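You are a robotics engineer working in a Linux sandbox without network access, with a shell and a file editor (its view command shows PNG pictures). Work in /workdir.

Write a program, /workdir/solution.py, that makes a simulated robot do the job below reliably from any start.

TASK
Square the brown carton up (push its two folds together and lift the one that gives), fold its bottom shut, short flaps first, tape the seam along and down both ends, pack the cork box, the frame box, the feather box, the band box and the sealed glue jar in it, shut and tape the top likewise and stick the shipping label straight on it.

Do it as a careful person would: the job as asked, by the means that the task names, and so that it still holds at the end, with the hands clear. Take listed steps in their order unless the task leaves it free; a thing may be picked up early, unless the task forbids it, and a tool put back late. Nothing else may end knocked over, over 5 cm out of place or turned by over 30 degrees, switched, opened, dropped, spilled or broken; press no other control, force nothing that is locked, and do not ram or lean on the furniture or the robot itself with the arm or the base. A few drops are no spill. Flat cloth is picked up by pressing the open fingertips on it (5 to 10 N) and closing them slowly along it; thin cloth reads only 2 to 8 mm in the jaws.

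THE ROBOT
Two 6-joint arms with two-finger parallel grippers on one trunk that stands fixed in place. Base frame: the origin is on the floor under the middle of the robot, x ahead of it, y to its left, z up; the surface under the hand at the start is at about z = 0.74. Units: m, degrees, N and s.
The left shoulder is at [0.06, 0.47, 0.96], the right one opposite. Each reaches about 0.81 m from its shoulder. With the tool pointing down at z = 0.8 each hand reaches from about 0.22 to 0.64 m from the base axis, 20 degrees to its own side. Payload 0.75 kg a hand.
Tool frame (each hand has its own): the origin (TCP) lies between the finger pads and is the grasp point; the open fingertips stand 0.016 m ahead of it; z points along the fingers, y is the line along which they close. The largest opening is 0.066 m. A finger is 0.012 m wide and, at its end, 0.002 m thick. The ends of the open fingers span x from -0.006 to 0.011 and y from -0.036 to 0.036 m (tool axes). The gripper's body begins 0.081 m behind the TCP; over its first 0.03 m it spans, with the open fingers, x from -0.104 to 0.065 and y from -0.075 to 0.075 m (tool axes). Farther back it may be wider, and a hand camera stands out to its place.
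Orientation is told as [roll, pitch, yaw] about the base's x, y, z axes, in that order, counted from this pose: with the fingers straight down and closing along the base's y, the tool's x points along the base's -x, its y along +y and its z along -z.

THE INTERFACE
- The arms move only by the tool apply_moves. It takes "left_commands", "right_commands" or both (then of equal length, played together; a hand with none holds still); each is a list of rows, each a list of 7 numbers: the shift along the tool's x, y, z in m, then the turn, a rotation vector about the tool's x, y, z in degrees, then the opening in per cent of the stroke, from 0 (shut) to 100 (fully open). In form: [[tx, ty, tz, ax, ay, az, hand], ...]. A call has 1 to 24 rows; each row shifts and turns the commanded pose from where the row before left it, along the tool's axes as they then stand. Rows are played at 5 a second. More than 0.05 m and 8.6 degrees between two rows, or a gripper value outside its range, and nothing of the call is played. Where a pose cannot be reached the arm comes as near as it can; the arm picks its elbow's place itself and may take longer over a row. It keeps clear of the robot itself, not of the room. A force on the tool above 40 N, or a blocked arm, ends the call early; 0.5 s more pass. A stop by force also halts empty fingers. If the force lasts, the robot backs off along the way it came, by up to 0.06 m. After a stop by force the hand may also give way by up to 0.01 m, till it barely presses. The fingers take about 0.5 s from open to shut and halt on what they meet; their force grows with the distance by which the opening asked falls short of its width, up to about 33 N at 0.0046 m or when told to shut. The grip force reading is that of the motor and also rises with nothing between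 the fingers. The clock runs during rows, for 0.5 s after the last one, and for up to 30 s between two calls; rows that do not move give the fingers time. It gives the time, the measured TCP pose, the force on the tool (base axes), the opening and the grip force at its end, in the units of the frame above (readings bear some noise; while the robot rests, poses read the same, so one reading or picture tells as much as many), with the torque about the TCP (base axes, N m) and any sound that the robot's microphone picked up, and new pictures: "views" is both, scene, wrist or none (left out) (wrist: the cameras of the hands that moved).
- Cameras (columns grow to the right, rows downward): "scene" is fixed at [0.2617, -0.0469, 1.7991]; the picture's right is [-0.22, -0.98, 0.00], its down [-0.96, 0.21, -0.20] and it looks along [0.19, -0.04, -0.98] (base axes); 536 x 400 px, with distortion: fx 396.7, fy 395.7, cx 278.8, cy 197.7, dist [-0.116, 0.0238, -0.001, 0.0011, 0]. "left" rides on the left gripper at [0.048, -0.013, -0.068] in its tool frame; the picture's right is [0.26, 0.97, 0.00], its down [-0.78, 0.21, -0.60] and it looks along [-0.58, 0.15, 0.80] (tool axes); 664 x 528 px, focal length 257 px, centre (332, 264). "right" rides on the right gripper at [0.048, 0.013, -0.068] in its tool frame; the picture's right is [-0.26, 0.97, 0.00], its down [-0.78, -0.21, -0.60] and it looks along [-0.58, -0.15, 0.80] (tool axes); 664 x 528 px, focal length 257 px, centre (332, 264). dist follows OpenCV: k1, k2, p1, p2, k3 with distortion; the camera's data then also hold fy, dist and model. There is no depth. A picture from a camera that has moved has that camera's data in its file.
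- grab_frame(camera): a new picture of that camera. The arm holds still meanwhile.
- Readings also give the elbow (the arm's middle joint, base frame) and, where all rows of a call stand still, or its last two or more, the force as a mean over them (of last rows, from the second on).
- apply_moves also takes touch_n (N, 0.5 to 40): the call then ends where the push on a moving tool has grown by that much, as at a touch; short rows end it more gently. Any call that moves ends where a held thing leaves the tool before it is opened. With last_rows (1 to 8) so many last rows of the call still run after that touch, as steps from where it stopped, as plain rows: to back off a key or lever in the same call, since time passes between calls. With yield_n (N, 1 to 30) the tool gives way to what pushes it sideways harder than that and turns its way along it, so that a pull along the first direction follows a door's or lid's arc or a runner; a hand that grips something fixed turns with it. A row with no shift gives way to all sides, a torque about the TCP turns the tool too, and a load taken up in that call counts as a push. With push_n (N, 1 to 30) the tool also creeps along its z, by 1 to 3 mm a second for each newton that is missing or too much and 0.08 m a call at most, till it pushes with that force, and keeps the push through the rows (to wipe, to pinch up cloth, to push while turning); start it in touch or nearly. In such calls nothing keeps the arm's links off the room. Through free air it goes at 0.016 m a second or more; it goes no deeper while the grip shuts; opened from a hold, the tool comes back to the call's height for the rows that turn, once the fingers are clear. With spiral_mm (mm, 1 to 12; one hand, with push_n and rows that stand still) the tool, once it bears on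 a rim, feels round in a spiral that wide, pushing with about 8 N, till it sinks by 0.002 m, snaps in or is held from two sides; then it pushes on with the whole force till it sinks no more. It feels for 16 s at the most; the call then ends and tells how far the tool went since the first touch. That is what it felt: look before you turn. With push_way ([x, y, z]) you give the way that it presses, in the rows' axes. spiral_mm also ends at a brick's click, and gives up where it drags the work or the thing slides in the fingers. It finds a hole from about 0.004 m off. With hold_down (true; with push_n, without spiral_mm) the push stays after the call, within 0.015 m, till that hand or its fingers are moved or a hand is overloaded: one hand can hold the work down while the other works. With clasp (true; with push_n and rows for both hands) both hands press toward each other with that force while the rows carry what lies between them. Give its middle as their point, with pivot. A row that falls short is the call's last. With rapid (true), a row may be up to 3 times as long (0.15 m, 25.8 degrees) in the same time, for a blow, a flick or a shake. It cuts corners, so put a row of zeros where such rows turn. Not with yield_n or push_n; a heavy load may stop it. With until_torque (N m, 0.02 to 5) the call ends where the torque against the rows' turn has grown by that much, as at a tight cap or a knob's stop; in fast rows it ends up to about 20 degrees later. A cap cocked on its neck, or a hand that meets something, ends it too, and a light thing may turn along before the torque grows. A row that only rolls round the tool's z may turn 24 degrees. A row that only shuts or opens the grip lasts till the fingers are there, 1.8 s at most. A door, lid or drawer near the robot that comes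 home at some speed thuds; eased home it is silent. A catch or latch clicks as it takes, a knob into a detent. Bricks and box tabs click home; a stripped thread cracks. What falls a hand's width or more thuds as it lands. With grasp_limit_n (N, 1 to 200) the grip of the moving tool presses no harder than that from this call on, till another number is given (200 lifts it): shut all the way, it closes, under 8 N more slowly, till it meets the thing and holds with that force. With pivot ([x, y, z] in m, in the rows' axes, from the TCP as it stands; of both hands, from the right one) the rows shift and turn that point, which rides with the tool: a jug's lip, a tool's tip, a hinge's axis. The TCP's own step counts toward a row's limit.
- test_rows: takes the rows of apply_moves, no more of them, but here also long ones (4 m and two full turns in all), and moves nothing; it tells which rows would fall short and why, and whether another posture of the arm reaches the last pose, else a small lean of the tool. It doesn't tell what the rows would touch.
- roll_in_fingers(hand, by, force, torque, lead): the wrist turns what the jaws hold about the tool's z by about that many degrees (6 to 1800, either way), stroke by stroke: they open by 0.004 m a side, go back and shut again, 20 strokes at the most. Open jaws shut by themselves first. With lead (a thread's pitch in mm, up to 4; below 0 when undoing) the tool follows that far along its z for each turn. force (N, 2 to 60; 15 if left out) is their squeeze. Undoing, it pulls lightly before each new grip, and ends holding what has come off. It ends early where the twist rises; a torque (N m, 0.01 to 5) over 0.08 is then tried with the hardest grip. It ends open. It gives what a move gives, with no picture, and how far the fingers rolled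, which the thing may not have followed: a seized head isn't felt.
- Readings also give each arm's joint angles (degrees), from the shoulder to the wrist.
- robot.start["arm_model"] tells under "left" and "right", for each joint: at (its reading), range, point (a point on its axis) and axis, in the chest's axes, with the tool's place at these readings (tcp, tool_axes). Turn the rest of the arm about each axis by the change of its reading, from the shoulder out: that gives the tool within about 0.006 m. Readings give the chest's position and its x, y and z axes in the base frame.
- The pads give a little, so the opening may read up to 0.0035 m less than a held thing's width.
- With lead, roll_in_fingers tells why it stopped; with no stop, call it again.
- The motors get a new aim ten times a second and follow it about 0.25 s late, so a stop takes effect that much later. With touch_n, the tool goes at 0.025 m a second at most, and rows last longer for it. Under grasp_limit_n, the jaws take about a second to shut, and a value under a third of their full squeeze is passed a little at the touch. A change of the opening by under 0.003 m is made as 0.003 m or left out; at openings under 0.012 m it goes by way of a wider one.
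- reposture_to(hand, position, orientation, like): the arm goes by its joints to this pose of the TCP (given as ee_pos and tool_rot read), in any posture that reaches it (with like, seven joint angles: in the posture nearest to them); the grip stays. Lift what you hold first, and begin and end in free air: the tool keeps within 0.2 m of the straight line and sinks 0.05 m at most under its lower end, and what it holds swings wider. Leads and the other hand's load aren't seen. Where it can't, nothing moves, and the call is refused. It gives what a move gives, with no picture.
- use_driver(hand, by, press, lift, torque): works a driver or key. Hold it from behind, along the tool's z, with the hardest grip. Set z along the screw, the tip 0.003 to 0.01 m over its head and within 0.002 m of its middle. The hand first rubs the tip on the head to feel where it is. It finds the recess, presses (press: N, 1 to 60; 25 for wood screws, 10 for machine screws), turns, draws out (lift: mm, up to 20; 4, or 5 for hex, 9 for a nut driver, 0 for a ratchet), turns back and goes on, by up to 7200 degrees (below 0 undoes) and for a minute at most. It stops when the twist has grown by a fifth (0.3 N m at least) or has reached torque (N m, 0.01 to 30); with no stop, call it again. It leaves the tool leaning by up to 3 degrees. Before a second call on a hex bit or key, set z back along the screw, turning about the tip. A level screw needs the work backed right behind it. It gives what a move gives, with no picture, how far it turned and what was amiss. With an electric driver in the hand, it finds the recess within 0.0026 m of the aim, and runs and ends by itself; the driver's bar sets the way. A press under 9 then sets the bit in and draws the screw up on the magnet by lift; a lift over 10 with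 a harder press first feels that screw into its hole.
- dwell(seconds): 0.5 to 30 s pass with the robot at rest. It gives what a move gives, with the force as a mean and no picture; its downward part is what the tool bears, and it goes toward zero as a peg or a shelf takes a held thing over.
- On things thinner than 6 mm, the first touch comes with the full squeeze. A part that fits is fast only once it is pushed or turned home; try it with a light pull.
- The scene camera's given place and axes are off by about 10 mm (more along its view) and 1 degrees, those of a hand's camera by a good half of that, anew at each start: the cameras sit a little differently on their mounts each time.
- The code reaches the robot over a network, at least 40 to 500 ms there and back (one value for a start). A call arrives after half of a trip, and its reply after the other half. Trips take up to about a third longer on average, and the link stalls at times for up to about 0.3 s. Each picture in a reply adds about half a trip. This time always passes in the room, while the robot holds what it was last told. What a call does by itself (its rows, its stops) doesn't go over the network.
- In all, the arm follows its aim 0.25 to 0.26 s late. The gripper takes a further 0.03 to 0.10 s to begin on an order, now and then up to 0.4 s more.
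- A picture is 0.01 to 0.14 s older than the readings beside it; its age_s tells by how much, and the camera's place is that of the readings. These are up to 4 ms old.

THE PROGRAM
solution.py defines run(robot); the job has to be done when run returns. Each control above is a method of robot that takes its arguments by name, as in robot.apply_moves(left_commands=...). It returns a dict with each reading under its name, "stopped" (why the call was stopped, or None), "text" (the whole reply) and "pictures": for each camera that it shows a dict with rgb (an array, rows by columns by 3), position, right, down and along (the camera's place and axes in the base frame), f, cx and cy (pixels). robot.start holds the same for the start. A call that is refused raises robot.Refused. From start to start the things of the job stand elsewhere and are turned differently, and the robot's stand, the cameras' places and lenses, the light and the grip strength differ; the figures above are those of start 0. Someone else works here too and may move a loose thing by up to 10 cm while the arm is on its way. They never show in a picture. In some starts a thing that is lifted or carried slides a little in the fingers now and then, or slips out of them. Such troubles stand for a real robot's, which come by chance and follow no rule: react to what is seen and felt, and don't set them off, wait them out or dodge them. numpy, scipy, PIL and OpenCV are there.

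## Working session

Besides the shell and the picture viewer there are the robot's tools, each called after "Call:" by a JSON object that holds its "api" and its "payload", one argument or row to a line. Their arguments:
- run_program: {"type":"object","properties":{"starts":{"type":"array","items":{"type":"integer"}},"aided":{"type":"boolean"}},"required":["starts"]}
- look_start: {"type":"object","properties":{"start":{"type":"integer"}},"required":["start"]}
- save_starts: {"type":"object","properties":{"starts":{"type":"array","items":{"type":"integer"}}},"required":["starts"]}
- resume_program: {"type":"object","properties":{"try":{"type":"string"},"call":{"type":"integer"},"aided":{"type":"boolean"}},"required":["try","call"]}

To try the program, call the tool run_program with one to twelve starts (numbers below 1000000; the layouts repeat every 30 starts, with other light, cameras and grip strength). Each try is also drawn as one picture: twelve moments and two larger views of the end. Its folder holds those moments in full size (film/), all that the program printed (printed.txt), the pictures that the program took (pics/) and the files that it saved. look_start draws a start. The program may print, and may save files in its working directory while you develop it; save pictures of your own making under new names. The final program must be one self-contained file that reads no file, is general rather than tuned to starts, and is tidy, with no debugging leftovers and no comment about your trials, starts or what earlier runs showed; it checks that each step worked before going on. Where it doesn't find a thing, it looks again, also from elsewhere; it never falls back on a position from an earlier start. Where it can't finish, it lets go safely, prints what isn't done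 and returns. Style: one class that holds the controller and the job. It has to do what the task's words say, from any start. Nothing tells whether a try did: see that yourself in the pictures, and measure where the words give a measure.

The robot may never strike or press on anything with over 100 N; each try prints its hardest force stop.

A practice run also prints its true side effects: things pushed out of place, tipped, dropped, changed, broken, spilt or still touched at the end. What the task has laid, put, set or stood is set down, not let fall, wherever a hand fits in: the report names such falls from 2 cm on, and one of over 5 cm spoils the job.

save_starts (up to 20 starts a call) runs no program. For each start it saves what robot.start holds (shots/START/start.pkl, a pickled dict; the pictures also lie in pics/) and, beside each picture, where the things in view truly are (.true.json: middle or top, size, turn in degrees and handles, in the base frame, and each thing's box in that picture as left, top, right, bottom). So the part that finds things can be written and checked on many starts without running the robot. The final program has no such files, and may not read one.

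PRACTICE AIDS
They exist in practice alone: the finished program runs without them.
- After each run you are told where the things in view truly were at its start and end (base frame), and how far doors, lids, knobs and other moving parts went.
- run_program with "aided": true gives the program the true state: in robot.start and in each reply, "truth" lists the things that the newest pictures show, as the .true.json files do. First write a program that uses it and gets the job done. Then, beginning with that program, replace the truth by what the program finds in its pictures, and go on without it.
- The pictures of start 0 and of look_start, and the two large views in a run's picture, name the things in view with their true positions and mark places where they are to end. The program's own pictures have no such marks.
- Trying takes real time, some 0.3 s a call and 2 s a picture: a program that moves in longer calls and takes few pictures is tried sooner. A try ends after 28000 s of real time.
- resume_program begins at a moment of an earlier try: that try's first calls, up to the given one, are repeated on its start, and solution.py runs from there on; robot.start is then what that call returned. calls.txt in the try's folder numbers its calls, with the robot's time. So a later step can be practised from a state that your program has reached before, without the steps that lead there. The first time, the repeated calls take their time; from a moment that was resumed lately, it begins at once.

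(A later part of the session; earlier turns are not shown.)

```bash
cd /workdir && cat src/50_vision.py src/60_goods.py
```

```text
    # ------------------------------------------------------------------ seeing

    def look(self, *cameras):
        """New views from cameras, taken with the arms at rest."""
        hands = [hand for hand in HANDS if hand in cameras]
        if hands:
            self.play({hand: [self.goal(hand)] for hand in hands}, views='both' if 'scene' in cameras else 'wrist')
        pictures = (self.reply if hands else self.robot.grab_frame(camera='scene'))['pictures']
        views = []
        for camera in cameras:
            shot = pictures[camera]
            told = axes(vec(*shot['along']), vec(*shot['down']), shot['position'])
            views.append(self.situate({
                'camera': camera, 'rgb': np.asarray(shot['rgb'], np.uint8), 'lens': vec(*shot.get('dist', [0] * 5)),
                'matrix': np.array([[shot['f'], 0, shot['cx'] - 0.5],
                                    [0, shot.get('fy', shot['f']), shot['cy'] - 0.5], [0, 0, 1]]),
                'told': told if camera == 'scene' else np.linalg.solve(self.read_pose(camera), told),
                'read': {hand: self.joints(hand) - self.offset[hand] for hand in HANDS},
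                'gaps': {hand: self.gap(hand) for hand in HANDS}}))
        return views

    def camera_pose(self, view):
        camera = view['camera']
        pose = view['told'] @ self.mount[camera]
        if camera == 'scene':
            return pose
        return self.base[camera] @ forward(camera, view['read'][camera] + self.offset[camera])[0] @ pose

    def situate(self, view):
        """Adds the camera's true pose, its colour balance and the arms' places to a view."""
        arms = [arm_spheres(hand, (view['read'][hand] + self.offset[hand])[None], hand_spheres(view['gaps'][hand]))
                for hand in HANDS]
        centres, radii = np.vstack([arm[0][0] for arm in arms]), 1.3 * np.hstack([arm[1] for arm in arms]) + 0.006
        pose = self.camera_pose(view)
        outside = norm(centres - pose[:3, 3]) > radii + 0.01
        return {**view, 'pose': pose, 'gains': self.gains[view['camera']], 'arms': (centres[outside], radii[outside])}

    def aim_camera(self, hand, target, azimuth, slope=55, away=0.28):
        """Brings a hand's camera to where it sees a point clear of the fingers, looking about that way."""
        sight = vec(-0.15, 0.05 * SIDE[hand], 1)
        poses, costs = [], []
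        for swing, rise, stretch, roll in itertools.product((0, 25, -25, 50, -50, 80, -80), (0, 12, -12, -24),
                                                            (1, 1.3, 1.7), range(-90, 91, 30)):
            pose = shift(target) @ pointing(azimuth + swing, slope + rise, roll) @ shift(-away * stretch * Z)
            poses.append([pose @ np.linalg.inv(axes(sight, Y, (0.048, -0.012 * SIDE[hand], -0.068)))])
            costs.append(0.1 * abs(swing) + 0.2 * abs(rise) + 12 * (stretch - 1) + 0.02 * abs(roll))
        self.move(hand, poses[self.choose(hand, poses, np.array(costs), enough=30)[0]][0])

    def calibrate(self):
        """Finds the joints' offsets and the cameras' true places from many views of the table."""
        self.park(*HANDS)
        views = self.look('scene')
        for hand in HANDS:
            room, postures = self.gauge(hand), []
            while len(postures) < 13:
                point = self.random.uniform((0.28, -0.1, 0.94), (0.55, 0.45, 1.1)) * (1, SIDE[hand], 1)
                target = self.random.uniform((0.45, -0.2, 0.76), (0.7, 0.15, 0.76))
                roll = self.random.uniform(-30, 30) + 14 * (len(postures) - 6)
                q = self.posture(hand, axes(target - point, Y, point) @ turn(Z, roll) @ turn(Y, 25), 1)
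                if leeway(q) > 14 and room(q[None]).min() > 0.05:
                    postures.append(q)
            for q in postures:
                self.travel(hand, q)
                views += self.look(hand)
            self.park(hand)
        points = self.adjust(views)
        for camera in self.gains:
            pixels = np.vstack([view['rgb'][tinted(view, 'table') > 0.5] for view in views if view['camera'] == camera])
            self.gains[camera] = TABLE_GREEN / pixels.mean(0)
        return [self.situate({key: view[key] for key in view if key != 'table'}) for view in views], points

    def adjust(self, views):
        """Fits the arms' and cameras' errors to the features that the views share; gives the features' places."""
        seen_in, track, rays = feature_tracks(views)
        arm = np.r_[1, 1, 1, 2, 2, 3, [0.005] * 3, [0.6] * 3, [0.003] * 3, 0.4, 0.4, 0]
        spread = np.r_[arm, arm, 0.01, 0.01, 0.02, 1, 1, 1]

        def solve(x, weights):
            errors = x * spread
            for hand, (offset, mount, base) in zip(HANDS, errors[:36].reshape(2, 3, 6)):
                self.offset[hand], self.mount[hand] = offset, motion(mount)
                self.base[hand] = shift(shoulder(hand)) @ motion(base) @ shift(-shoulder(hand))
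            self.mount['scene'] = motion(errors[36:])
            return triangulate(np.array([self.camera_pose(view) for view in views])[seen_in], track, rays, weights)

        x, weights = np.zeros(len(spread)), np.ones(len(track))
        for tolerance in 0.004 * vec(30, 20, 10, 6, 4, 3, 2, 1.5, 1, 1, 1, 1):
            for _ in range(4):
                _, miss, depth = solve(x, weights)
                trust = 1 / (1 + (norm(miss) / tolerance) ** 2)
                weights = (trust / np.maximum(depth, 0.1)) ** 2
            scale, miss = trust[:, None] / (1.5 * tolerance), solve(x, weights)[1]
            slopes = np.array([((solve(x + 0.01 * e, weights)[1] - miss) * scale).ravel() * 100 for e in np.eye(len(x))])
            x -= np.linalg.solve(slopes @ slopes.T + np.eye(len(x)), slopes @ (miss * scale).ravel() + x)
        points, miss, _ = solve(x, weights)
        if np.median(norm(miss)) > 0.003:
            raise RuntimeError('the views do not agree on where the cameras are')
        return points[np.bincount(track, norm(miss) < 0.003) >= 4]

    def fit(self, name, views, pose, spread, frame=None, reaches=(0.03, 0.02, 0.012, 0.006, 0.004, 0.003)):
        """Fits a thing's outline to views; gives the share of it that is confirmed, its pose and its bends.

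        `spread` tells how far each of these may be off: shift and turn in `frame`, then the carton's bends.
        """
        spread = np.pad(np.asarray(spread, float), (0, 15 - len(spread)))
        free = np.flatnonzero(spread)
        frame = shift(pose[:3, 3]) if frame is None else frame
        inner, others = np.linalg.solve(frame, pose), self.obstacles([name])

        def model(x):
            step = np.zeros(15)
            step[free] = x * spread[free]
            moved, bends = frame @ motion(step) @ inner, self.bends + step[6:]
            return {colour: moved @ boxes for colour, boxes in self.parts(name, bends).items()}, moved, bends

        x, share = np.zeros(len(free)), 0.0
        samples = {colour: edge_points(boxes, 0.009 if name in (CARTON, GUN) else 0.005)
                   for colour, boxes in self.parts(name).items() if colour}
        for reach in reaches:
            parts, nudged = model(x)[0], [model(x + 0.001 * e)[0] for e in np.eye(len(x))]
            normal, pull, confirmed, total = np.eye(len(x)), -x, 0, 8
            for colour, (index, places, _) in samples.items():
                screens = np.concatenate([others, *(boxes for key, boxes in parts.items() if key != colour)])
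                moved = np.array([on_boxes(other[colour], index, places) for other in nudged])
                for view in views:
                    chosen, pixels, normals = outline(view, parts[colour], samples[colour], screens)
                    if len(chosen) < 4:
                        continue
                    size = norm(moved[0, chosen] - view['pose'][:3, 3]).mean() / view['matrix'][0, 0]
                    span = int(np.clip(reach / size, 3, 40))
                    miss, clarity = nearest_edges(view, colour, pixels, normals, span)
                    slopes = ((project(view, moved[:, chosen]) - pixels) * normals).sum(-1) * 1000
                    weights = np.where(clarity > 0.2, clarity, 0) / (1 + (3 * miss / span) ** 2) ** 2 * 2 / span
                    normal, pull = normal + (slopes * weights) @ slopes.T, pull + slopes @ (weights * miss)
                    confirmed += ((clarity > 0.2) & (np.abs(miss) < max(1.3, 0.002 / size))).sum()
                    total += len(chosen)
            x, share = x + np.linalg.solve(normal, pull), confirmed / total
        return (share, *model(x)[1:])

    def search(self, name, views, stance, yaws, spread):
        """The best fit of a thing anywhere on the table; `stance` is its pose over the origin before any yaw."""
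        parts, scores = self.parts(name), np.zeros((len(yaws), *GRID.shape[:2]))
        for colour in filter(None, parts):
            votes = top_view(views, colour, (stance @ parts[colour])[:, 2, 3].mean(), np.array(self.fixtures))
            for score, yaw in zip(scores, yaws):
                inside = footprint(turn(Z, yaw) @ stance @ parts[colour])
                ring = cv2.dilate(inside, np.ones((7, 7))) - inside
                score += cv2.filter2D(votes, -1, inside / inside.sum() - ring / ring.sum(), borderType=0)
        best = (0.0, None, None)
        for _ in range(6):
            k, i, j = np.unravel_index(scores.argmax(), scores.shape)
            scores[max(k - 2, 0):k + 3, norm(GRID - GRID[i, j]) < 0.04] = 0
            scores[:, norm(GRID - GRID[i, j]) < 0.04] *= 0.7
            best = max(best, self.fit(name, views, shift(GRID[i, j]) @ turn(Z, yaws[k]) @ stance, spread), key=first)
            if best[0] > 0.7:
                break
        return best

    def resting(self, attitude):
        """The carton's pose when it rests on the table over the origin."""
        corners = [apply(box, CORNERS) for box in attitude @ self.body(CARTON)]
        return raised(attitude, self.table - np.min(corners, (0, 1))[2])

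    def stances(self, name):
        """The ways in which a thing may rest on the table, each with the yaws that tell its poses apart."""
        if name == CARTON and name in self.place:
            return [(shift(self.place[name][:3, 3] * (-1, -1, 0)) @ self.place[name], np.arange(-60, 61, 10))]
        rest = shift((self.table + RESTING[name]) * Z)
        if name == CARTON:
            return [(rest @ turn(X, 90), np.arange(-170, 0, 10))]
        return [(rest, np.arange(-180, 180, 10) if name == GUN else np.arange(-90, 90, 180 if name == JAR else 10))]

    def find(self, name, views, spread=ON_TABLE):
        """Brings a thing's place up to date from views, wherever it now is; tells whether it was seen."""
        found = self.fit(name, views, self.place[name], spread) if name in self.place else (0.0,)
        for stance, yaws in self.stances(name):
            if found[0] < 0.6:
                found = max(found, self.search(name, views, stance, yaws, spread), key=first)
        if found[0] >= 0.5:
            _, self.place[name], self.bends = found
            if name == LABEL:
                self.place[FEEDER] = self.place[LABEL]
        return found[0] >= 0.5

    def see(self, name, cameras=('scene', *HANDS), spread=ON_TABLE):
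        """Looks at a thing, if need be from elsewhere; tells how far it is from where it was thought to be."""
        before = self.place.get(name, np.eye(4))
        if self.find(name, self.look(*cameras), spread):
            step = between(before, self.place[name])
            return norm(step[:3]) + 0.001 * norm(step[3:]) * (name != JAR)
        free = [hand for hand in HANDS if not (self.force[hand].any() or self.clamped(hand))]
        self.stand_back(*free)
        views = self.look('scene')
        for hand, target in itertools.product(free, (vec(0.42, 0, 0), vec(0.48, 0.28, 0))):
            self.aim_camera(hand, target * (1, SIDE[hand], 1) + self.table * Z, -45 * SIDE[hand], away=0.35)
            views += self.look(hand)
            self.park(hand)
        if not self.find(name, views, spread):
            raise RuntimeError(f'the {name} is not to be seen')
        return np.inf

    def review(self):
        """Checks from above that the loose things are still where they were."""
        views = self.look('scene')
        for name in (GUN, LABEL, *GOODS):
            if name not in self.packed and name not in [held for held, _ in self.held.values()]:
                points = wireframe(self.place[name] @ self.body(name))
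                if in_sight(views[0], points, self.obstacles([name])).mean() > 0.7:
                    if self.fit(name, views, self.place[name], np.multiply(ON_TABLE, 0.001), reaches=(0.008,))[0] < 0.35:
                        self.find(name, views)

    def survey(self):
        """Calibrates, then finds the table and everything on it."""
        views, points = self.calibrate()
        self.unknown = []
        names = (CARTON, LABEL, GUN, *GOODS)
        missing = [name for name in names if not self.find(name, views, (0.03, 0.03, 0.01, 0, 0, 15))]
        if len(missing) == len(names):
            raise RuntimeError('nothing is to be seen on the table')
        self.table = np.percentile([self.place[n][2, 3] - RESTING[n] for n in names if n not in missing], 70)
        for name in self.place:
            self.place[name][2, 3] = self.table + RESTING.get(name, RESTING[LABEL])
        green = top_view(views, 'table', self.table, self.obstacles()) > 0.5
        self.edges = vec(GRID[green.sum(1) > 30, 0, 0].min(), GRID[0, green.sum(0) > 20, 1].max())
        self.fence_off(points[(np.abs(points - (0.78, -0.1, self.table + 0.19)) < (0.22, 0.5, 0.1)).all(1)])
        for name in missing:
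            self.see(name)
        self.fixtures.append(block((0.5, self.place[GUN][1, 3] - 0.36, self.table), (0.6, 0.4, 0.16)))

    def fence_off(self, points):
        """Makes an obstacle of the board that stands behind the work, from the features on it."""
        if len(points) < 15:
            return
        terms = np.c_[np.ones(len(points)), points[:, 1:]]
        plane = vec(np.median(points[:, 0]), 0, 0)
        for tolerance in np.geomspace(0.06, 0.01, 12):
            trust = 1 / (1 + ((terms @ plane - points[:, 0]) / tolerance) ** 2)
            plane = np.linalg.lstsq(terms * trust[:, None], points[:, 0] * trust, rcond=None)[0]
        right, left = np.percentile(points[trust > 0.5, 1], (2, 98)) + (-0.08, 0.03)
        middle = vec(0, (right + left) / 2, self.table + 0.13)
        middle[0] = plane @ (1, *middle[1:])
        self.fixtures.append(axes(vec(1, *-plane[1:]), Y, middle) @ block(0.05 * Z, (0.32, left - right, 0.1)))

    # ------------------------------------------------------------------ carrying things

    def pick(self, hand, name, grasp, width, limit=14):
        """Takes a thing up with the tool at `grasp` in its frame; False if it is no longer where it was."""
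        self.move(hand, raised(self.place[name] @ grasp, 0.07), STROKE)
        if self.see(name, (hand, 'scene')) > 0.015:
            return False
        self.go(hand, raised(self.place[name] @ grasp, 0.04), 0.008)
        self.trim(hand)
        if self.see(name, (hand,)) > 0.015:
            return False
        self.go(hand, raised(self.place[name] @ grasp, 0.033), 0.004)
        self.go(hand, self.place[name] @ grasp, 0.006)
        self.grip(hand, 0, grasp_limit_n=limit)
        if abs(self.gap(hand) + 0.001 - width) > 0.005:
            self.grip(hand, STROKE, grasp_limit_n=200)
            self.go_by(hand, 0.07 * Z)
            return False
        self.held[hand] = name, np.linalg.inv(grasp)
        self.go_by(hand, 0.06 * Z, 0.01)
        return True

    def check_grip(self, hand):
        """Sees how a thing has slid between the pads."""
        name, grip = self.held[hand]
        views = self.look(hand)
        tool = self.tool(hand)
        share, pose, _ = self.fit(name, views, tool @ grip, (0.01, 0.0005, 0.01, 0.5, 10, 0.5), tool)
        if self.has_lost(hand):
            raise RuntimeError(f'the {name} slipped out of the fingers')
        if share > 0.4:
            self.held[hand] = name, np.linalg.solve(tool, pose)

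    def holding_at(self, hand, pose):
        """The tool pose that brings the held thing to a pose."""
        return pose @ np.linalg.inv(self.held[hand][1])

    def let_go(self, hand, opening=STROKE):
        name = self.held[hand][0]
        self.place[name] = self.pose_of(name)
        del self.held[hand]
        self.grip(hand, opening, grasp_limit_n=200)

    def put(self, hand, pose):
        """Sets the held thing down on the table."""
        name = self.held[hand][0]
        self.move(hand, self.holding_at(hand, raised(pose, 0.06)))
        self.check_grip(hand)
        self.go(hand, self.holding_at(hand, raised(pose, 0.018)), 0.01)
        self.trim(hand)
        self.go(hand, self.holding_at(hand, pose), 0.005)
        self.let_go(hand)
        self.place[name] = pose
        self.go_by(hand, 0.07 * Z, 0.015)
        self.see(name, (hand, 'scene'))

    def plan_carry(self, hand, name, poses, costs):
        """The cheapest way for a hand to bring one of the goods to one of the poses: cost, grasp, width, pose."""
        size, here = self.size[name], self.place[name]
        yaws = range(0, 360, 20) if name == JAR else range(0, 360, 90 if size[0] < 0.061 else 180)
        options = list(itertools.product(yaws, (90, 80, 70, 60, 50, 42)))
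        grasps = [tip_at((0.008 - size[2] / 2) * Z + 0.01 * cos(slope) * heading(yaw), pointing(yaw, slope))
                  for yaw, slope in options]
        widths = [size[0] if yaw % 180 == 90 else size[1] for yaw, _ in options]
        best, ranked = (np.inf, None, None, None), []
        for (_, slope), grasp, width in zip(options, grasps, widths):
            margin = self.choose(hand, [[here @ grasp, raised(here @ grasp, 0.07)]], 0, STROKE, [name], enough=9)[1]
            if margin > 0:
                ranked.append((0.05 * abs(80 - slope) + 3 * (width > 0.058) - margin, grasp, width))
        for cost, grasp, width in sorted(ranked, key=first)[:3] if len(poses) else ():
            paths = np.stack([poses @ grasp, raised(poses @ grasp, 0.07)], 1)
            k, margin = self.choose(hand, paths, costs, STROKE, [name], enough=9)
            if margin > 2:
                best = min(best, (cost + costs[k] - margin, grasp, width, poses[k]), key=first)
        return best

    def ferry(self, name, spot, keep_out, onward=None):
        """Moves one of the goods to the free place nearest to a spot; tells whether there was a way.

        With `onward` grasps, it has to be a place from which the right hand can take it with one of them.
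        """
        for _ in range(4):
            cells = GRID[::4, ::4].reshape(-1, 3)
            cells = cells[(norm(cells[:, :2] - spot) < (1 if onward is None else 0.16)) & (cells[:, 0] < 0.62)]
            rest = (self.table + self.size[name][2] / 2) * Z
            boxes, poses, costs = np.array([*self.obstacles([name]), *keep_out]), [], []
            for yaw in range(0, 360, 30):
                points = cells[:, None] + rest + wireframe(turn(Z, yaw) @ self.body(name))
                room = distance(points, boxes).min((1, 2))
                inside = (points[..., 0].min(1) > self.edges[0]) & (points[..., 1].max(1) < self.edges[1])
                for cell, spare in zip(cells[inside & (room > 0.008)], room[inside & (room > 0.008)]):
                    poses.append(shift(cell + rest) @ turn(Z, yaw))
                    costs.append(40 * norm(cell[:2] - spot) - 200 * min(spare, 0.03))
            poses, costs = np.reshape(poses, (-1, 4, 4)), np.array(costs)
            if onward is not None:
                suited = self.margins(RIGHT, poses[:, None] @ onward[::len(onward) // 2], [name, LEFT]).max(1) > 9
                poses, costs = poses[suited], costs[suited]
            plans = {hand: self.plan_carry(hand, name, poses, costs) for hand in HANDS}
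            hand = min(plans, key=lambda hand: plans[hand][0])
            _, grasp, width, pose = plans[hand]
            if grasp is None:
                return False
            self.park(OTHER[hand])
            if self.pick(hand, name, grasp, width):
                self.put(hand, pose)
                return True
        raise RuntimeError(f'the {name} cannot be picked up')

    def in_the_way(self, boxes, names=GOODS, room=0.0):
        return [name for name in names if name not in self.packed
                and distance(wireframe(self.place[name] @ self.body(name)), np.array(boxes)).min() < room]

    def make_room(self, boxes):
        """Moves the goods that stand in the boxes aside."""
        for _ in range(8):
            self.park(*HANDS)
            self.review()
            names = sorted(self.in_the_way(boxes), key=lambda name: -self.place[name][1, 3])
            if not names:
                return
            if not any(self.ferry(name, vec(0.38, 0.16), boxes) for name in names):
                break
        raise RuntimeError('there is no room to work on the table')
```

```bash
cd /workdir && cat src/70_setup.py src/72_stand.py
```

```text
    # ------------------------------------------------------------------ squaring the carton up

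    def pin_pose(self, flat, hold, height=0.0, inward=0.0):
        """The left hand's shut fingertips on the strip of the lower layer that the upper one leaves bare."""
        spot = apply(flat, (-0.055, 0, SHORT_HINGE + FLAP - inward))
        spot[2] = self.table + BOARD + height
        return tip_at(spot, turn(Z, bearing(-flat[:3, 2])) @ pointing(*hold), vec(0.005, -0.002, 0))

    def lift_pose(self, flat, hold, angle, radius=0.14):
        """The right hand's lower fingertip under the fold that gives, with the walls opened by an angle."""
        along, (slope, swing, side) = flat[:3, 0], hold
        hinge = apply(flat, (0.03, 0, 0.085)) * (1, 1, 0) + (self.table + BOARD) * Z
        spot = hinge + radius * (cos(angle) * along + sin(angle) * Z) + 0.005 * (sin(angle) * along - cos(angle) * Z)
        attitude = pointing(bearing(-along) + swing, max(35, slope - 0.8 * angle), 90 * side)
        return tip_at(spot, attitude, -side * STROKE / 2 * Y)

    def plan_squaring(self):
        """A place for the flat carton where both hands can open it, and the room that this takes."""
        here, plans = self.place[CARTON], []
        sheet = block((-0.005, 0.02, 0), (0.385, 0.06, 0.27))
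        points = {name: wireframe(self.place[name] @ self.body(name), 0.012) for name in (GUN, FEEDER, *GOODS)}
        staying = [name for name in GOODS if name not in self.in_the_way(self.work_room())]
        for x, y, yaw in itertools.product(np.arange(0.435, 0.52, 0.015), np.arange(-0.24, -0.05, 0.02),
                                           range(-125, -79, 5)):
            flat = shift((x, y, here[2, 3])) @ turn(Z, yaw) @ shift(WIDTH / 2 * X) @ turn(X, 90)
            holds = [hold for hold in PIN_HOLDS if self.pin_margin(flat, hold) > 7]
            if holds:
                swept = np.array(line(here, flat, count=4)[1:]) @ sheet
                tight = -min(0, apply(flat, (0, 0, LONG_HINGE + FLAP))[0] - self.edges[0] + 0.01,
                             distance(points[GUN], swept).min(), 3 * distance(points[FEEDER], swept[-1:]).min())
                spheres = hand_spheres(0)
                centres = apply(self.pin_pose(flat, holds[0]), spheres[:, :3])
                room = np.array([*swept, *(block(centre, [2 * radius + 0.02] * 3) for centre, radius
                                           in zip(centres, spheres[:, 3]) if centre[2] - radius < self.table + 0.05)])
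                step = between(here, flat)
                moved = sum(distance(points[name], room).min() < 0 for name in staying)
                plans.append((60 * norm(step[:3]) + 0.1 * norm(step[3:]) + 5 * moved + 1000 * tight, flat, room))
        for _, flat, room in sorted(plans, key=first):
            if self.squaring_grips(flat, list(GOODS))[0] > 6:
                return flat, room
        raise RuntimeError('there is no place to open the carton')

    def pin_margin(self, flat, hold):
        """How well the left hand reaches the strip, with the lower aim of its push clear of the robot's stand."""
        pose, spheres = self.pin_pose(flat, hold), hand_spheres(0)
        stand = distance(apply(raised(pose, -0.035), spheres[:, :3]), self.fixtures[0][None])[:, 0] - spheres[:, 3]
        return min(leeway(self.posture(LEFT, pose, 1)), 1000 * stand.min() + 6)

    def squaring_grips(self, flat, skip=()):
        """The margin with which the hands can open the carton where it lies, and how each is best held."""
        skip = (CARTON, *HANDS, *skip)
        pin = max(PIN_HOLDS, key=lambda hold: min(self.pin_margin(flat, hold), 7))
        _, left = self.choose(LEFT, [[self.pin_pose(flat, pin, 0, inward) for inward in (-0.005, 0.008)]], 0, 0, skip)
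        holds = list(itertools.product((50, 60, 70), (0, -15, 15), (1, -1)))
        lifts = [[self.lift_pose(flat, hold, angle, 0.165) for angle in (4, 50, 110)] for hold in holds]
        j, right = self.choose(RIGHT, lifts, 0.1 * np.abs(holds).sum(1), STROKE, skip, enough=10)
        return min(left, right, self.pin_margin(flat, pin)), pin, holds[j]

    def slide_flat(self, target):
        """Slides the flat carton toward a pose under the right hand's fingertips; small circles let it turn."""
        def hold(pose, azimuth):
            return tip_at(apply(pose, (-0.01, 0.005, 0)), pointing(bearing(pose[:3, 0]) + azimuth, 86))

        azimuth, = self.best(RIGHT, zip(range(0, 360, 30)),
                             lambda azimuth: [hold(self.place[CARTON], azimuth), hold(target, azimuth)],
                             lambda azimuth: 0.02 * abs(azimuth - 120), opening=STROKE)
        self.move(RIGHT, raised(hold(self.place[CARTON], azimuth), 0.05), STROKE)
        if self.see(CARTON, ('scene', RIGHT)) > 0.02:
            return
        twist = wrap(bearing(target[:3, 0]) - bearing(self.place[CARTON][:3, 0]))
        start, end = hold(self.place[CARTON], azimuth), hold(target, azimuth + np.clip(0.6 * twist, -12, 12))
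        self.touch(RIGHT, start, -Z)
        self.press(RIGHT, -10 * Z)
        circles = round(abs(twist) / 8)
        path = line(start, end, count=max(16 * circles, len(line(start, end, 0.006))))
        angles = np.linspace(0, 360 * circles, len(path) + 1)[1:]
        path = np.array([shift(0.008 * min(1, angle / 120, (angles[-1] - angle) / 120) * heading(angle)) @ pose
                         for angle, pose in zip(angles, path)])
        self.play({RIGHT: path}, {RIGHT: 5 * unit(np.diff(path[:, :3, 3], axis=0, prepend=[start[:3, 3]])) - 10 * Z})
        self.press(RIGHT, 0 * Z)
        self.go_by(RIGHT, 0.06 * Z)
        self.place[CARTON] = target
        self.see(CARTON, ('scene', RIGHT))

    def touch(self, hand, target, way):
        """Brings a hand up to a surface, the last part slowly and along `way`."""
        self.go(hand, shift(-0.016 * way) @ target, 0.015)
        self.trim(hand)
        self.go(hand, target, 0.004)

    def open_carton(self):
        """Pushes the right fold toward the left one and lifts it, while the left hand holds the lower layer."""
        self.see(CARTON, ('scene',))
        heights = itertools.cycle((0.003, 0.0045, 0.0015))
        for _ in range(12):
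            target, room = self.plan_squaring()
            self.make_room([*room, *self.work_room()])
            step = between(self.place[CARTON], target)
            if norm(step[:3]) > 0.03 or self.squaring_grips(self.place[CARTON])[0] < 3:
                self.slide_flat(target)
            elif self.lift_fold(next(heights)):
                return
        raise RuntimeError('the carton does not open')

    def opened(self, flat, angle):
        """Notes that the walls have opened by an angle over a front wall that has stayed put."""
        self.place[CARTON] = flat @ shift(WIDTH / 2 * (heading(angle) - heading(2)))
        self.bends[0] = angle

    def lift_fold(self, height):
        """One try at opening the flat carton, with the left fingers coming in at a height; tells whether it opened."""
        _, pin, hold = self.squaring_grips(self.place[CARTON])
        self.move(RIGHT, raised(self.lift_pose(self.place[CARTON], hold, 4, 0.165), 0.06), STROKE)
        self.move(LEFT, self.pin_pose(self.place[CARTON], pin, 0.065, -0.006), 0)
        if self.see(CARTON) > 0.01:
            return False
        flat = self.place[CARTON]
        self.touch(LEFT, self.pin_pose(flat, pin, height + 0.003, -0.008), -Z)
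        self.go(LEFT, self.pin_pose(flat, pin, height + 0.002, -0.006), 0.001)
        self.trim(LEFT)
        self.go(LEFT, self.pin_pose(flat, pin, height, 0.002), 0.002)
        self.trace('in')
        self.go(LEFT, self.pin_pose(flat, pin, 0, 0.008), 0.0008, force=-16 * Z)
        self.see(CARTON)
        flat = self.place[CARTON]
        self.touch(RIGHT, self.lift_pose(flat, hold, 2, 0.158), -Z)
        self.trace('z%.1f' % (1e3 * (apply(self.tool(RIGHT), (.004, -hold[2] * .035, .016))[2] - self.table)))
        self.go(RIGHT, self.lift_pose(flat, hold, 2.3), 0.003)
        self.trace('z%.1f' % (1e3 * (apply(self.tool(RIGHT), (.004, -hold[2] * .035, .016))[2] - self.table)))
        self.play({RIGHT: [self.lift_pose(flat, hold, angle) for angle in np.arange(3, 46, 2)]})
        self.opened(flat, 42)
        share = self.fit(CARTON, self.look('scene', LEFT), self.place[CARTON], (0.01, 0.01, 0, 0, 0, 4, 0.3))[0]
        self.trace('lift %.2f' % share)
        if share < 0.7:
            self.press(LEFT, 0 * Z)
            self.go(LEFT, self.pin_pose(flat, pin, 0.005, -0.008), 0.004)
            self.play({RIGHT: [self.lift_pose(flat, hold, angle) for angle in np.arange(43, 3, -2.5)]})
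            self.go(RIGHT, self.lift_pose(flat, hold, 4, 0.17), 0.01)
            self.opened(flat, 2)
        else:
            arc = [self.lift_pose(flat, hold, angle, 0.148 - angle / 4000) for angle in np.arange(48, 106, 3)]
            self.play({RIGHT: arc})
            self.wait(10)
            self.trace('top')
            self.play({RIGHT: arc[::-1]})
            self.go(RIGHT, self.lift_pose(flat, hold, 25, 0.19), 0.01)
            self.press(LEFT, 0 * Z)
            self.go_by(LEFT, 0.012 * Z, 0.004)
            self.opened(flat, 54)
        self.go(LEFT, self.pin_pose(flat, pin, 0.065, -0.008), 0.015)
        self.go(LEFT, self.pin_pose(flat, pin, 0.1, -0.03), 0.015)
        self.park(LEFT)
        self.see(CARTON, ('scene', RIGHT), LYING)
        return self.bends[0] > 25

    def work_room(self):
        """The space in which the carton is stood up, shut and turned over."""
        return [shift((*WORK_SPOT, self.table)) @ turn(Z, WORK_YAW) @ block((0, 0, 0), (0.33, 0.22, 0.2)),
                block((WORK_SPOT[0] + 0.02, WORK_SPOT[1] - 0.02, self.table), (0.28, 0.29, 0.2))]

    def stand_back(self, *hands):
        """Takes hands off the work."""
        for hand in hands:
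            if self.force[hand].any():
                self.press(hand, 0 * Z)
            tool = self.goal(hand)
            if self.gauge(hand)(self.aim[hand][None]).min() < 0.02:
                ways = [shift(up * Z - back * tool[:3, 2]) @ tool for back in (0.05, 0.025, 0) for up in (0.01, 0.06)]
                self.go(hand, ways[self.choose(hand, [[way] for way in ways], bend=None)[0]], 0.012)
        self.park(*hands)


    # ------------------------------------------------------------------ handling the open carton

    def flap(self, k, fold=None):
        """The frame of one of the flaps at the end that is being worked on."""
        return self.place[CARTON] @ flap_frame(self.bends[0], k, self.bends[1 + k] if fold is None else fold)

    def standing(self, spot=WORK_SPOT, yaw=WORK_YAW):
        """The carton's pose when it stands at a spot, on its lower flaps' edges or on its shut bottom."""
        return shift((*spot, self.table + (FACE if self.bends[5] > 45 else LONG_HINGE + FLAP))) @ turn(Z, yaw)

    def take_flap(self, hand, grasp, spread):
        """Shuts a hand on its long flap."""
        k = LONG_FLAP[hand]
        for _ in range(4):
            self.move(hand, self.flap(k) @ before_edge(grasp), 0.045)
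            if self.see(CARTON, ('scene', hand), spread) < 0.02:
                self.go(hand, self.flap(k) @ grasp, 0.01)
                self.trim(hand)
                self.grip(hand, 0)
                if self.clamped(hand):
                    return
                self.leave_flap(hand)
        raise RuntimeError(f'the {hand} hand does not get hold of the flap')

    def leave_flap(self, hand):
        self.held.pop(hand, None)
        self.grip(hand, 0.045)
        self.go_by(hand, 0.05 * self.flap(LONG_FLAP[hand])[:3, 2], 0.015)

    def stand_up(self, along, states):
        """The right hand takes the carton by its flap and holds it upright over the work spot.

        Gives the grasp, one with which the hand can follow the flap through states.
        """
        def stages():
            lying = self.place[CARTON]
            middle = self.standing()[:3, 3] + (0.02, -0.03, 0.07)
            return raised(lying, 0.06), axes(Z, np.cross(Z, lying[:3, 0]), middle), raised(self.standing(), 0.06)

        def path(lean, roll, tilt):
            grasp = edge_grasp(along, lean, roll, tilt=tilt)
            return [self.flap(2) @ before_edge(grasp), self.flap(2) @ grasp,
                    *(pose @ straight @ edge_grasp(along, lean, roll)
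                      for a, b in zip(stages(), stages()[1:]) for pose in (a, *line(a, b, count=4))),
                    *(self.standing() @ flap_frame(skew, 2, fold) @ edge_grasp(along, lean, roll)
                      for skew, fold in states)]

        straight = flap_frame(self.bends[0], 2, self.bends[3])
        lean, roll, tilt = self.best(RIGHT, itertools.product(range(-40, 41, 10), (0, 180), (0, 8, 16, 22)), path,
                                     lambda lean, roll, tilt: 0.1 * abs(lean) + 0.15 * tilt,
                                     opening=0.045, skip=[CARTON])
        self.take_flap(RIGHT, edge_grasp(along, lean, roll, tilt=tilt), LYING)
        grasp = edge_grasp(along, lean, roll)
        lifted, upright, over = stages()
        self.held[RIGHT] = CARTON, np.linalg.inv(straight @ grasp)
        self.go(RIGHT, self.holding_at(RIGHT, lifted), 0.01, 3)
        self.go(RIGHT, self.holding_at(RIGHT, upright), 0.012, 4)
        self.move(RIGHT, self.holding_at(RIGHT, over))
        self.go(RIGHT, self.holding_at(RIGHT, raised(over, -0.045)), 0.01)
        self.trim(RIGHT)
        self.place[CARTON] = self.pose_of(CARTON)
        del self.held[RIGHT]
        if not self.clamped(RIGHT):
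            raise RuntimeError('the carton slipped out of the fingers')
        return grasp

    def work_flaps(self, pose, grasps, states):
        """Leads the long flaps through states, each the angle between the walls and the flaps' fold."""
        self.play({hand: [pose @ flap_frame(skew, LONG_FLAP[hand], fold) @ grasp for skew, fold in states]
                   for hand, grasp in grasps.items()})

    def flap_grasp(self, hand, along, pose, states):
        """The grasp with which a hand can follow its long flap through states."""
        def path(lean, roll):
            return [self.flap(k) @ before_edge(edge_grasp(along, lean, roll)),
                    *(pose @ flap_frame(skew, k, fold) @ edge_grasp(along, lean, roll) for skew, fold in states)]

        k = LONG_FLAP[hand]
        return edge_grasp(along, *self.best(hand, itertools.product((20, 30, 40, 50, 60), (0, 180)), path,
                                            lambda lean, roll: 0.05 * lean, opening=0.045, skip=[CARTON]))

    def spread_flaps(self, pose, grasps, fold):
        """Both hands bend the long flaps outward, out of the way; then the left one lets go."""
        self.work_flaps(pose, grasps, np.linspace((90, 0), (90, fold), 14))
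        self.wait(5)
        self.trace('spread')
        self.work_flaps(pose, grasps, np.linspace((90, fold), (90, fold / 2), 8))
        self.place[CARTON], self.bends[[0, 1, 3]] = pose, (90, fold / 2, fold / 2)
        self.leave_flap(LEFT)

    def set_down(self, pose, grasp):
        """The right hand draws the carton by its near flap to a pose, just clear of the table, and lets go."""
        grip = flap_frame(self.bends[0], 2, self.bends[3]) @ grasp
        self.play({RIGHT: [raised(stage @ grip, 0.008) for stage in line(self.place[CARTON], pose, 0.008, 3)]})
        self.go(RIGHT, pose @ grip, 0.003)
        self.place[CARTON] = pose
        self.leave_flap(RIGHT)
        self.see(CARTON, ('scene', RIGHT), STANDING)

    def square_walls(self):
        """Stands the carton bottom up and folds its corners the other way, so far that they spring back square."""
        pose, peak = raised(self.standing(), 0.015), 152
        states = [(self.bends[0], 0), (peak, 0), (90, 0), (90, -15), (90, -30)]
        grasps = {RIGHT: self.stand_up(0.075, states)}
        for _ in range(4):
            grasps[LEFT] = self.flap_grasp(LEFT, 0.075, pose, states)
            self.take_flap(LEFT, grasps[LEFT], HANGING)
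            self.work_flaps(pose, grasps, np.linspace((self.bends[0], 0), (peak, 0), 24))
            self.wait(10)
            self.trace('peak')
            self.work_flaps(pose, grasps, np.linspace((peak, 0), (90, 0), 18))
            self.spread_flaps(pose, grasps, -30)
            self.see(CARTON, spread=HANGING)
            miss = 90 - self.bends[0]
            if abs(miss) < 4:
                break
            peak = np.clip(peak + 1.6 * miss, 20, 172) if miss * (peak - 90) > 0 else 90 + 15 * np.sign(miss)
        self.set_down(self.standing(), grasps[RIGHT])
        if abs(self.bends[0] - 90) > 7:
            raise RuntimeError('the carton does not stay square')

    def shift_carton(self, spot=WORK_SPOT, yaw=WORK_YAW, within=0.02):
        """Draws the standing carton to a place by its near flap, unless it is there."""
        target = self.standing(spot, yaw)
        for _ in range(4):
            step = between(self.place[CARTON], target)
            if norm(step[:3]) < within and norm(step[3:]) < 300 * within:
                return
            self.park(LEFT)
            local = flap_frame(self.bends[0], 2, self.bends[3])
            grasp = edge_grasp(0, *self.best(
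                RIGHT, itertools.product((0, 20, 40, -20), (0, 180)),
                lambda *hold: [pose @ local @ edge_grasp(0, *hold, depth) for pose, depth in
                               ((self.place[CARTON], -0.02), (self.place[CARTON], 0.04), (target, 0.04))],
                lambda lean, roll: 0.1 * abs(lean - 20), opening=0.045, skip=[CARTON]), 0.04)
            self.take_flap(RIGHT, grasp, STANDING)
            self.set_down(target, grasp)
        raise RuntimeError('the carton does not come to its place')
```

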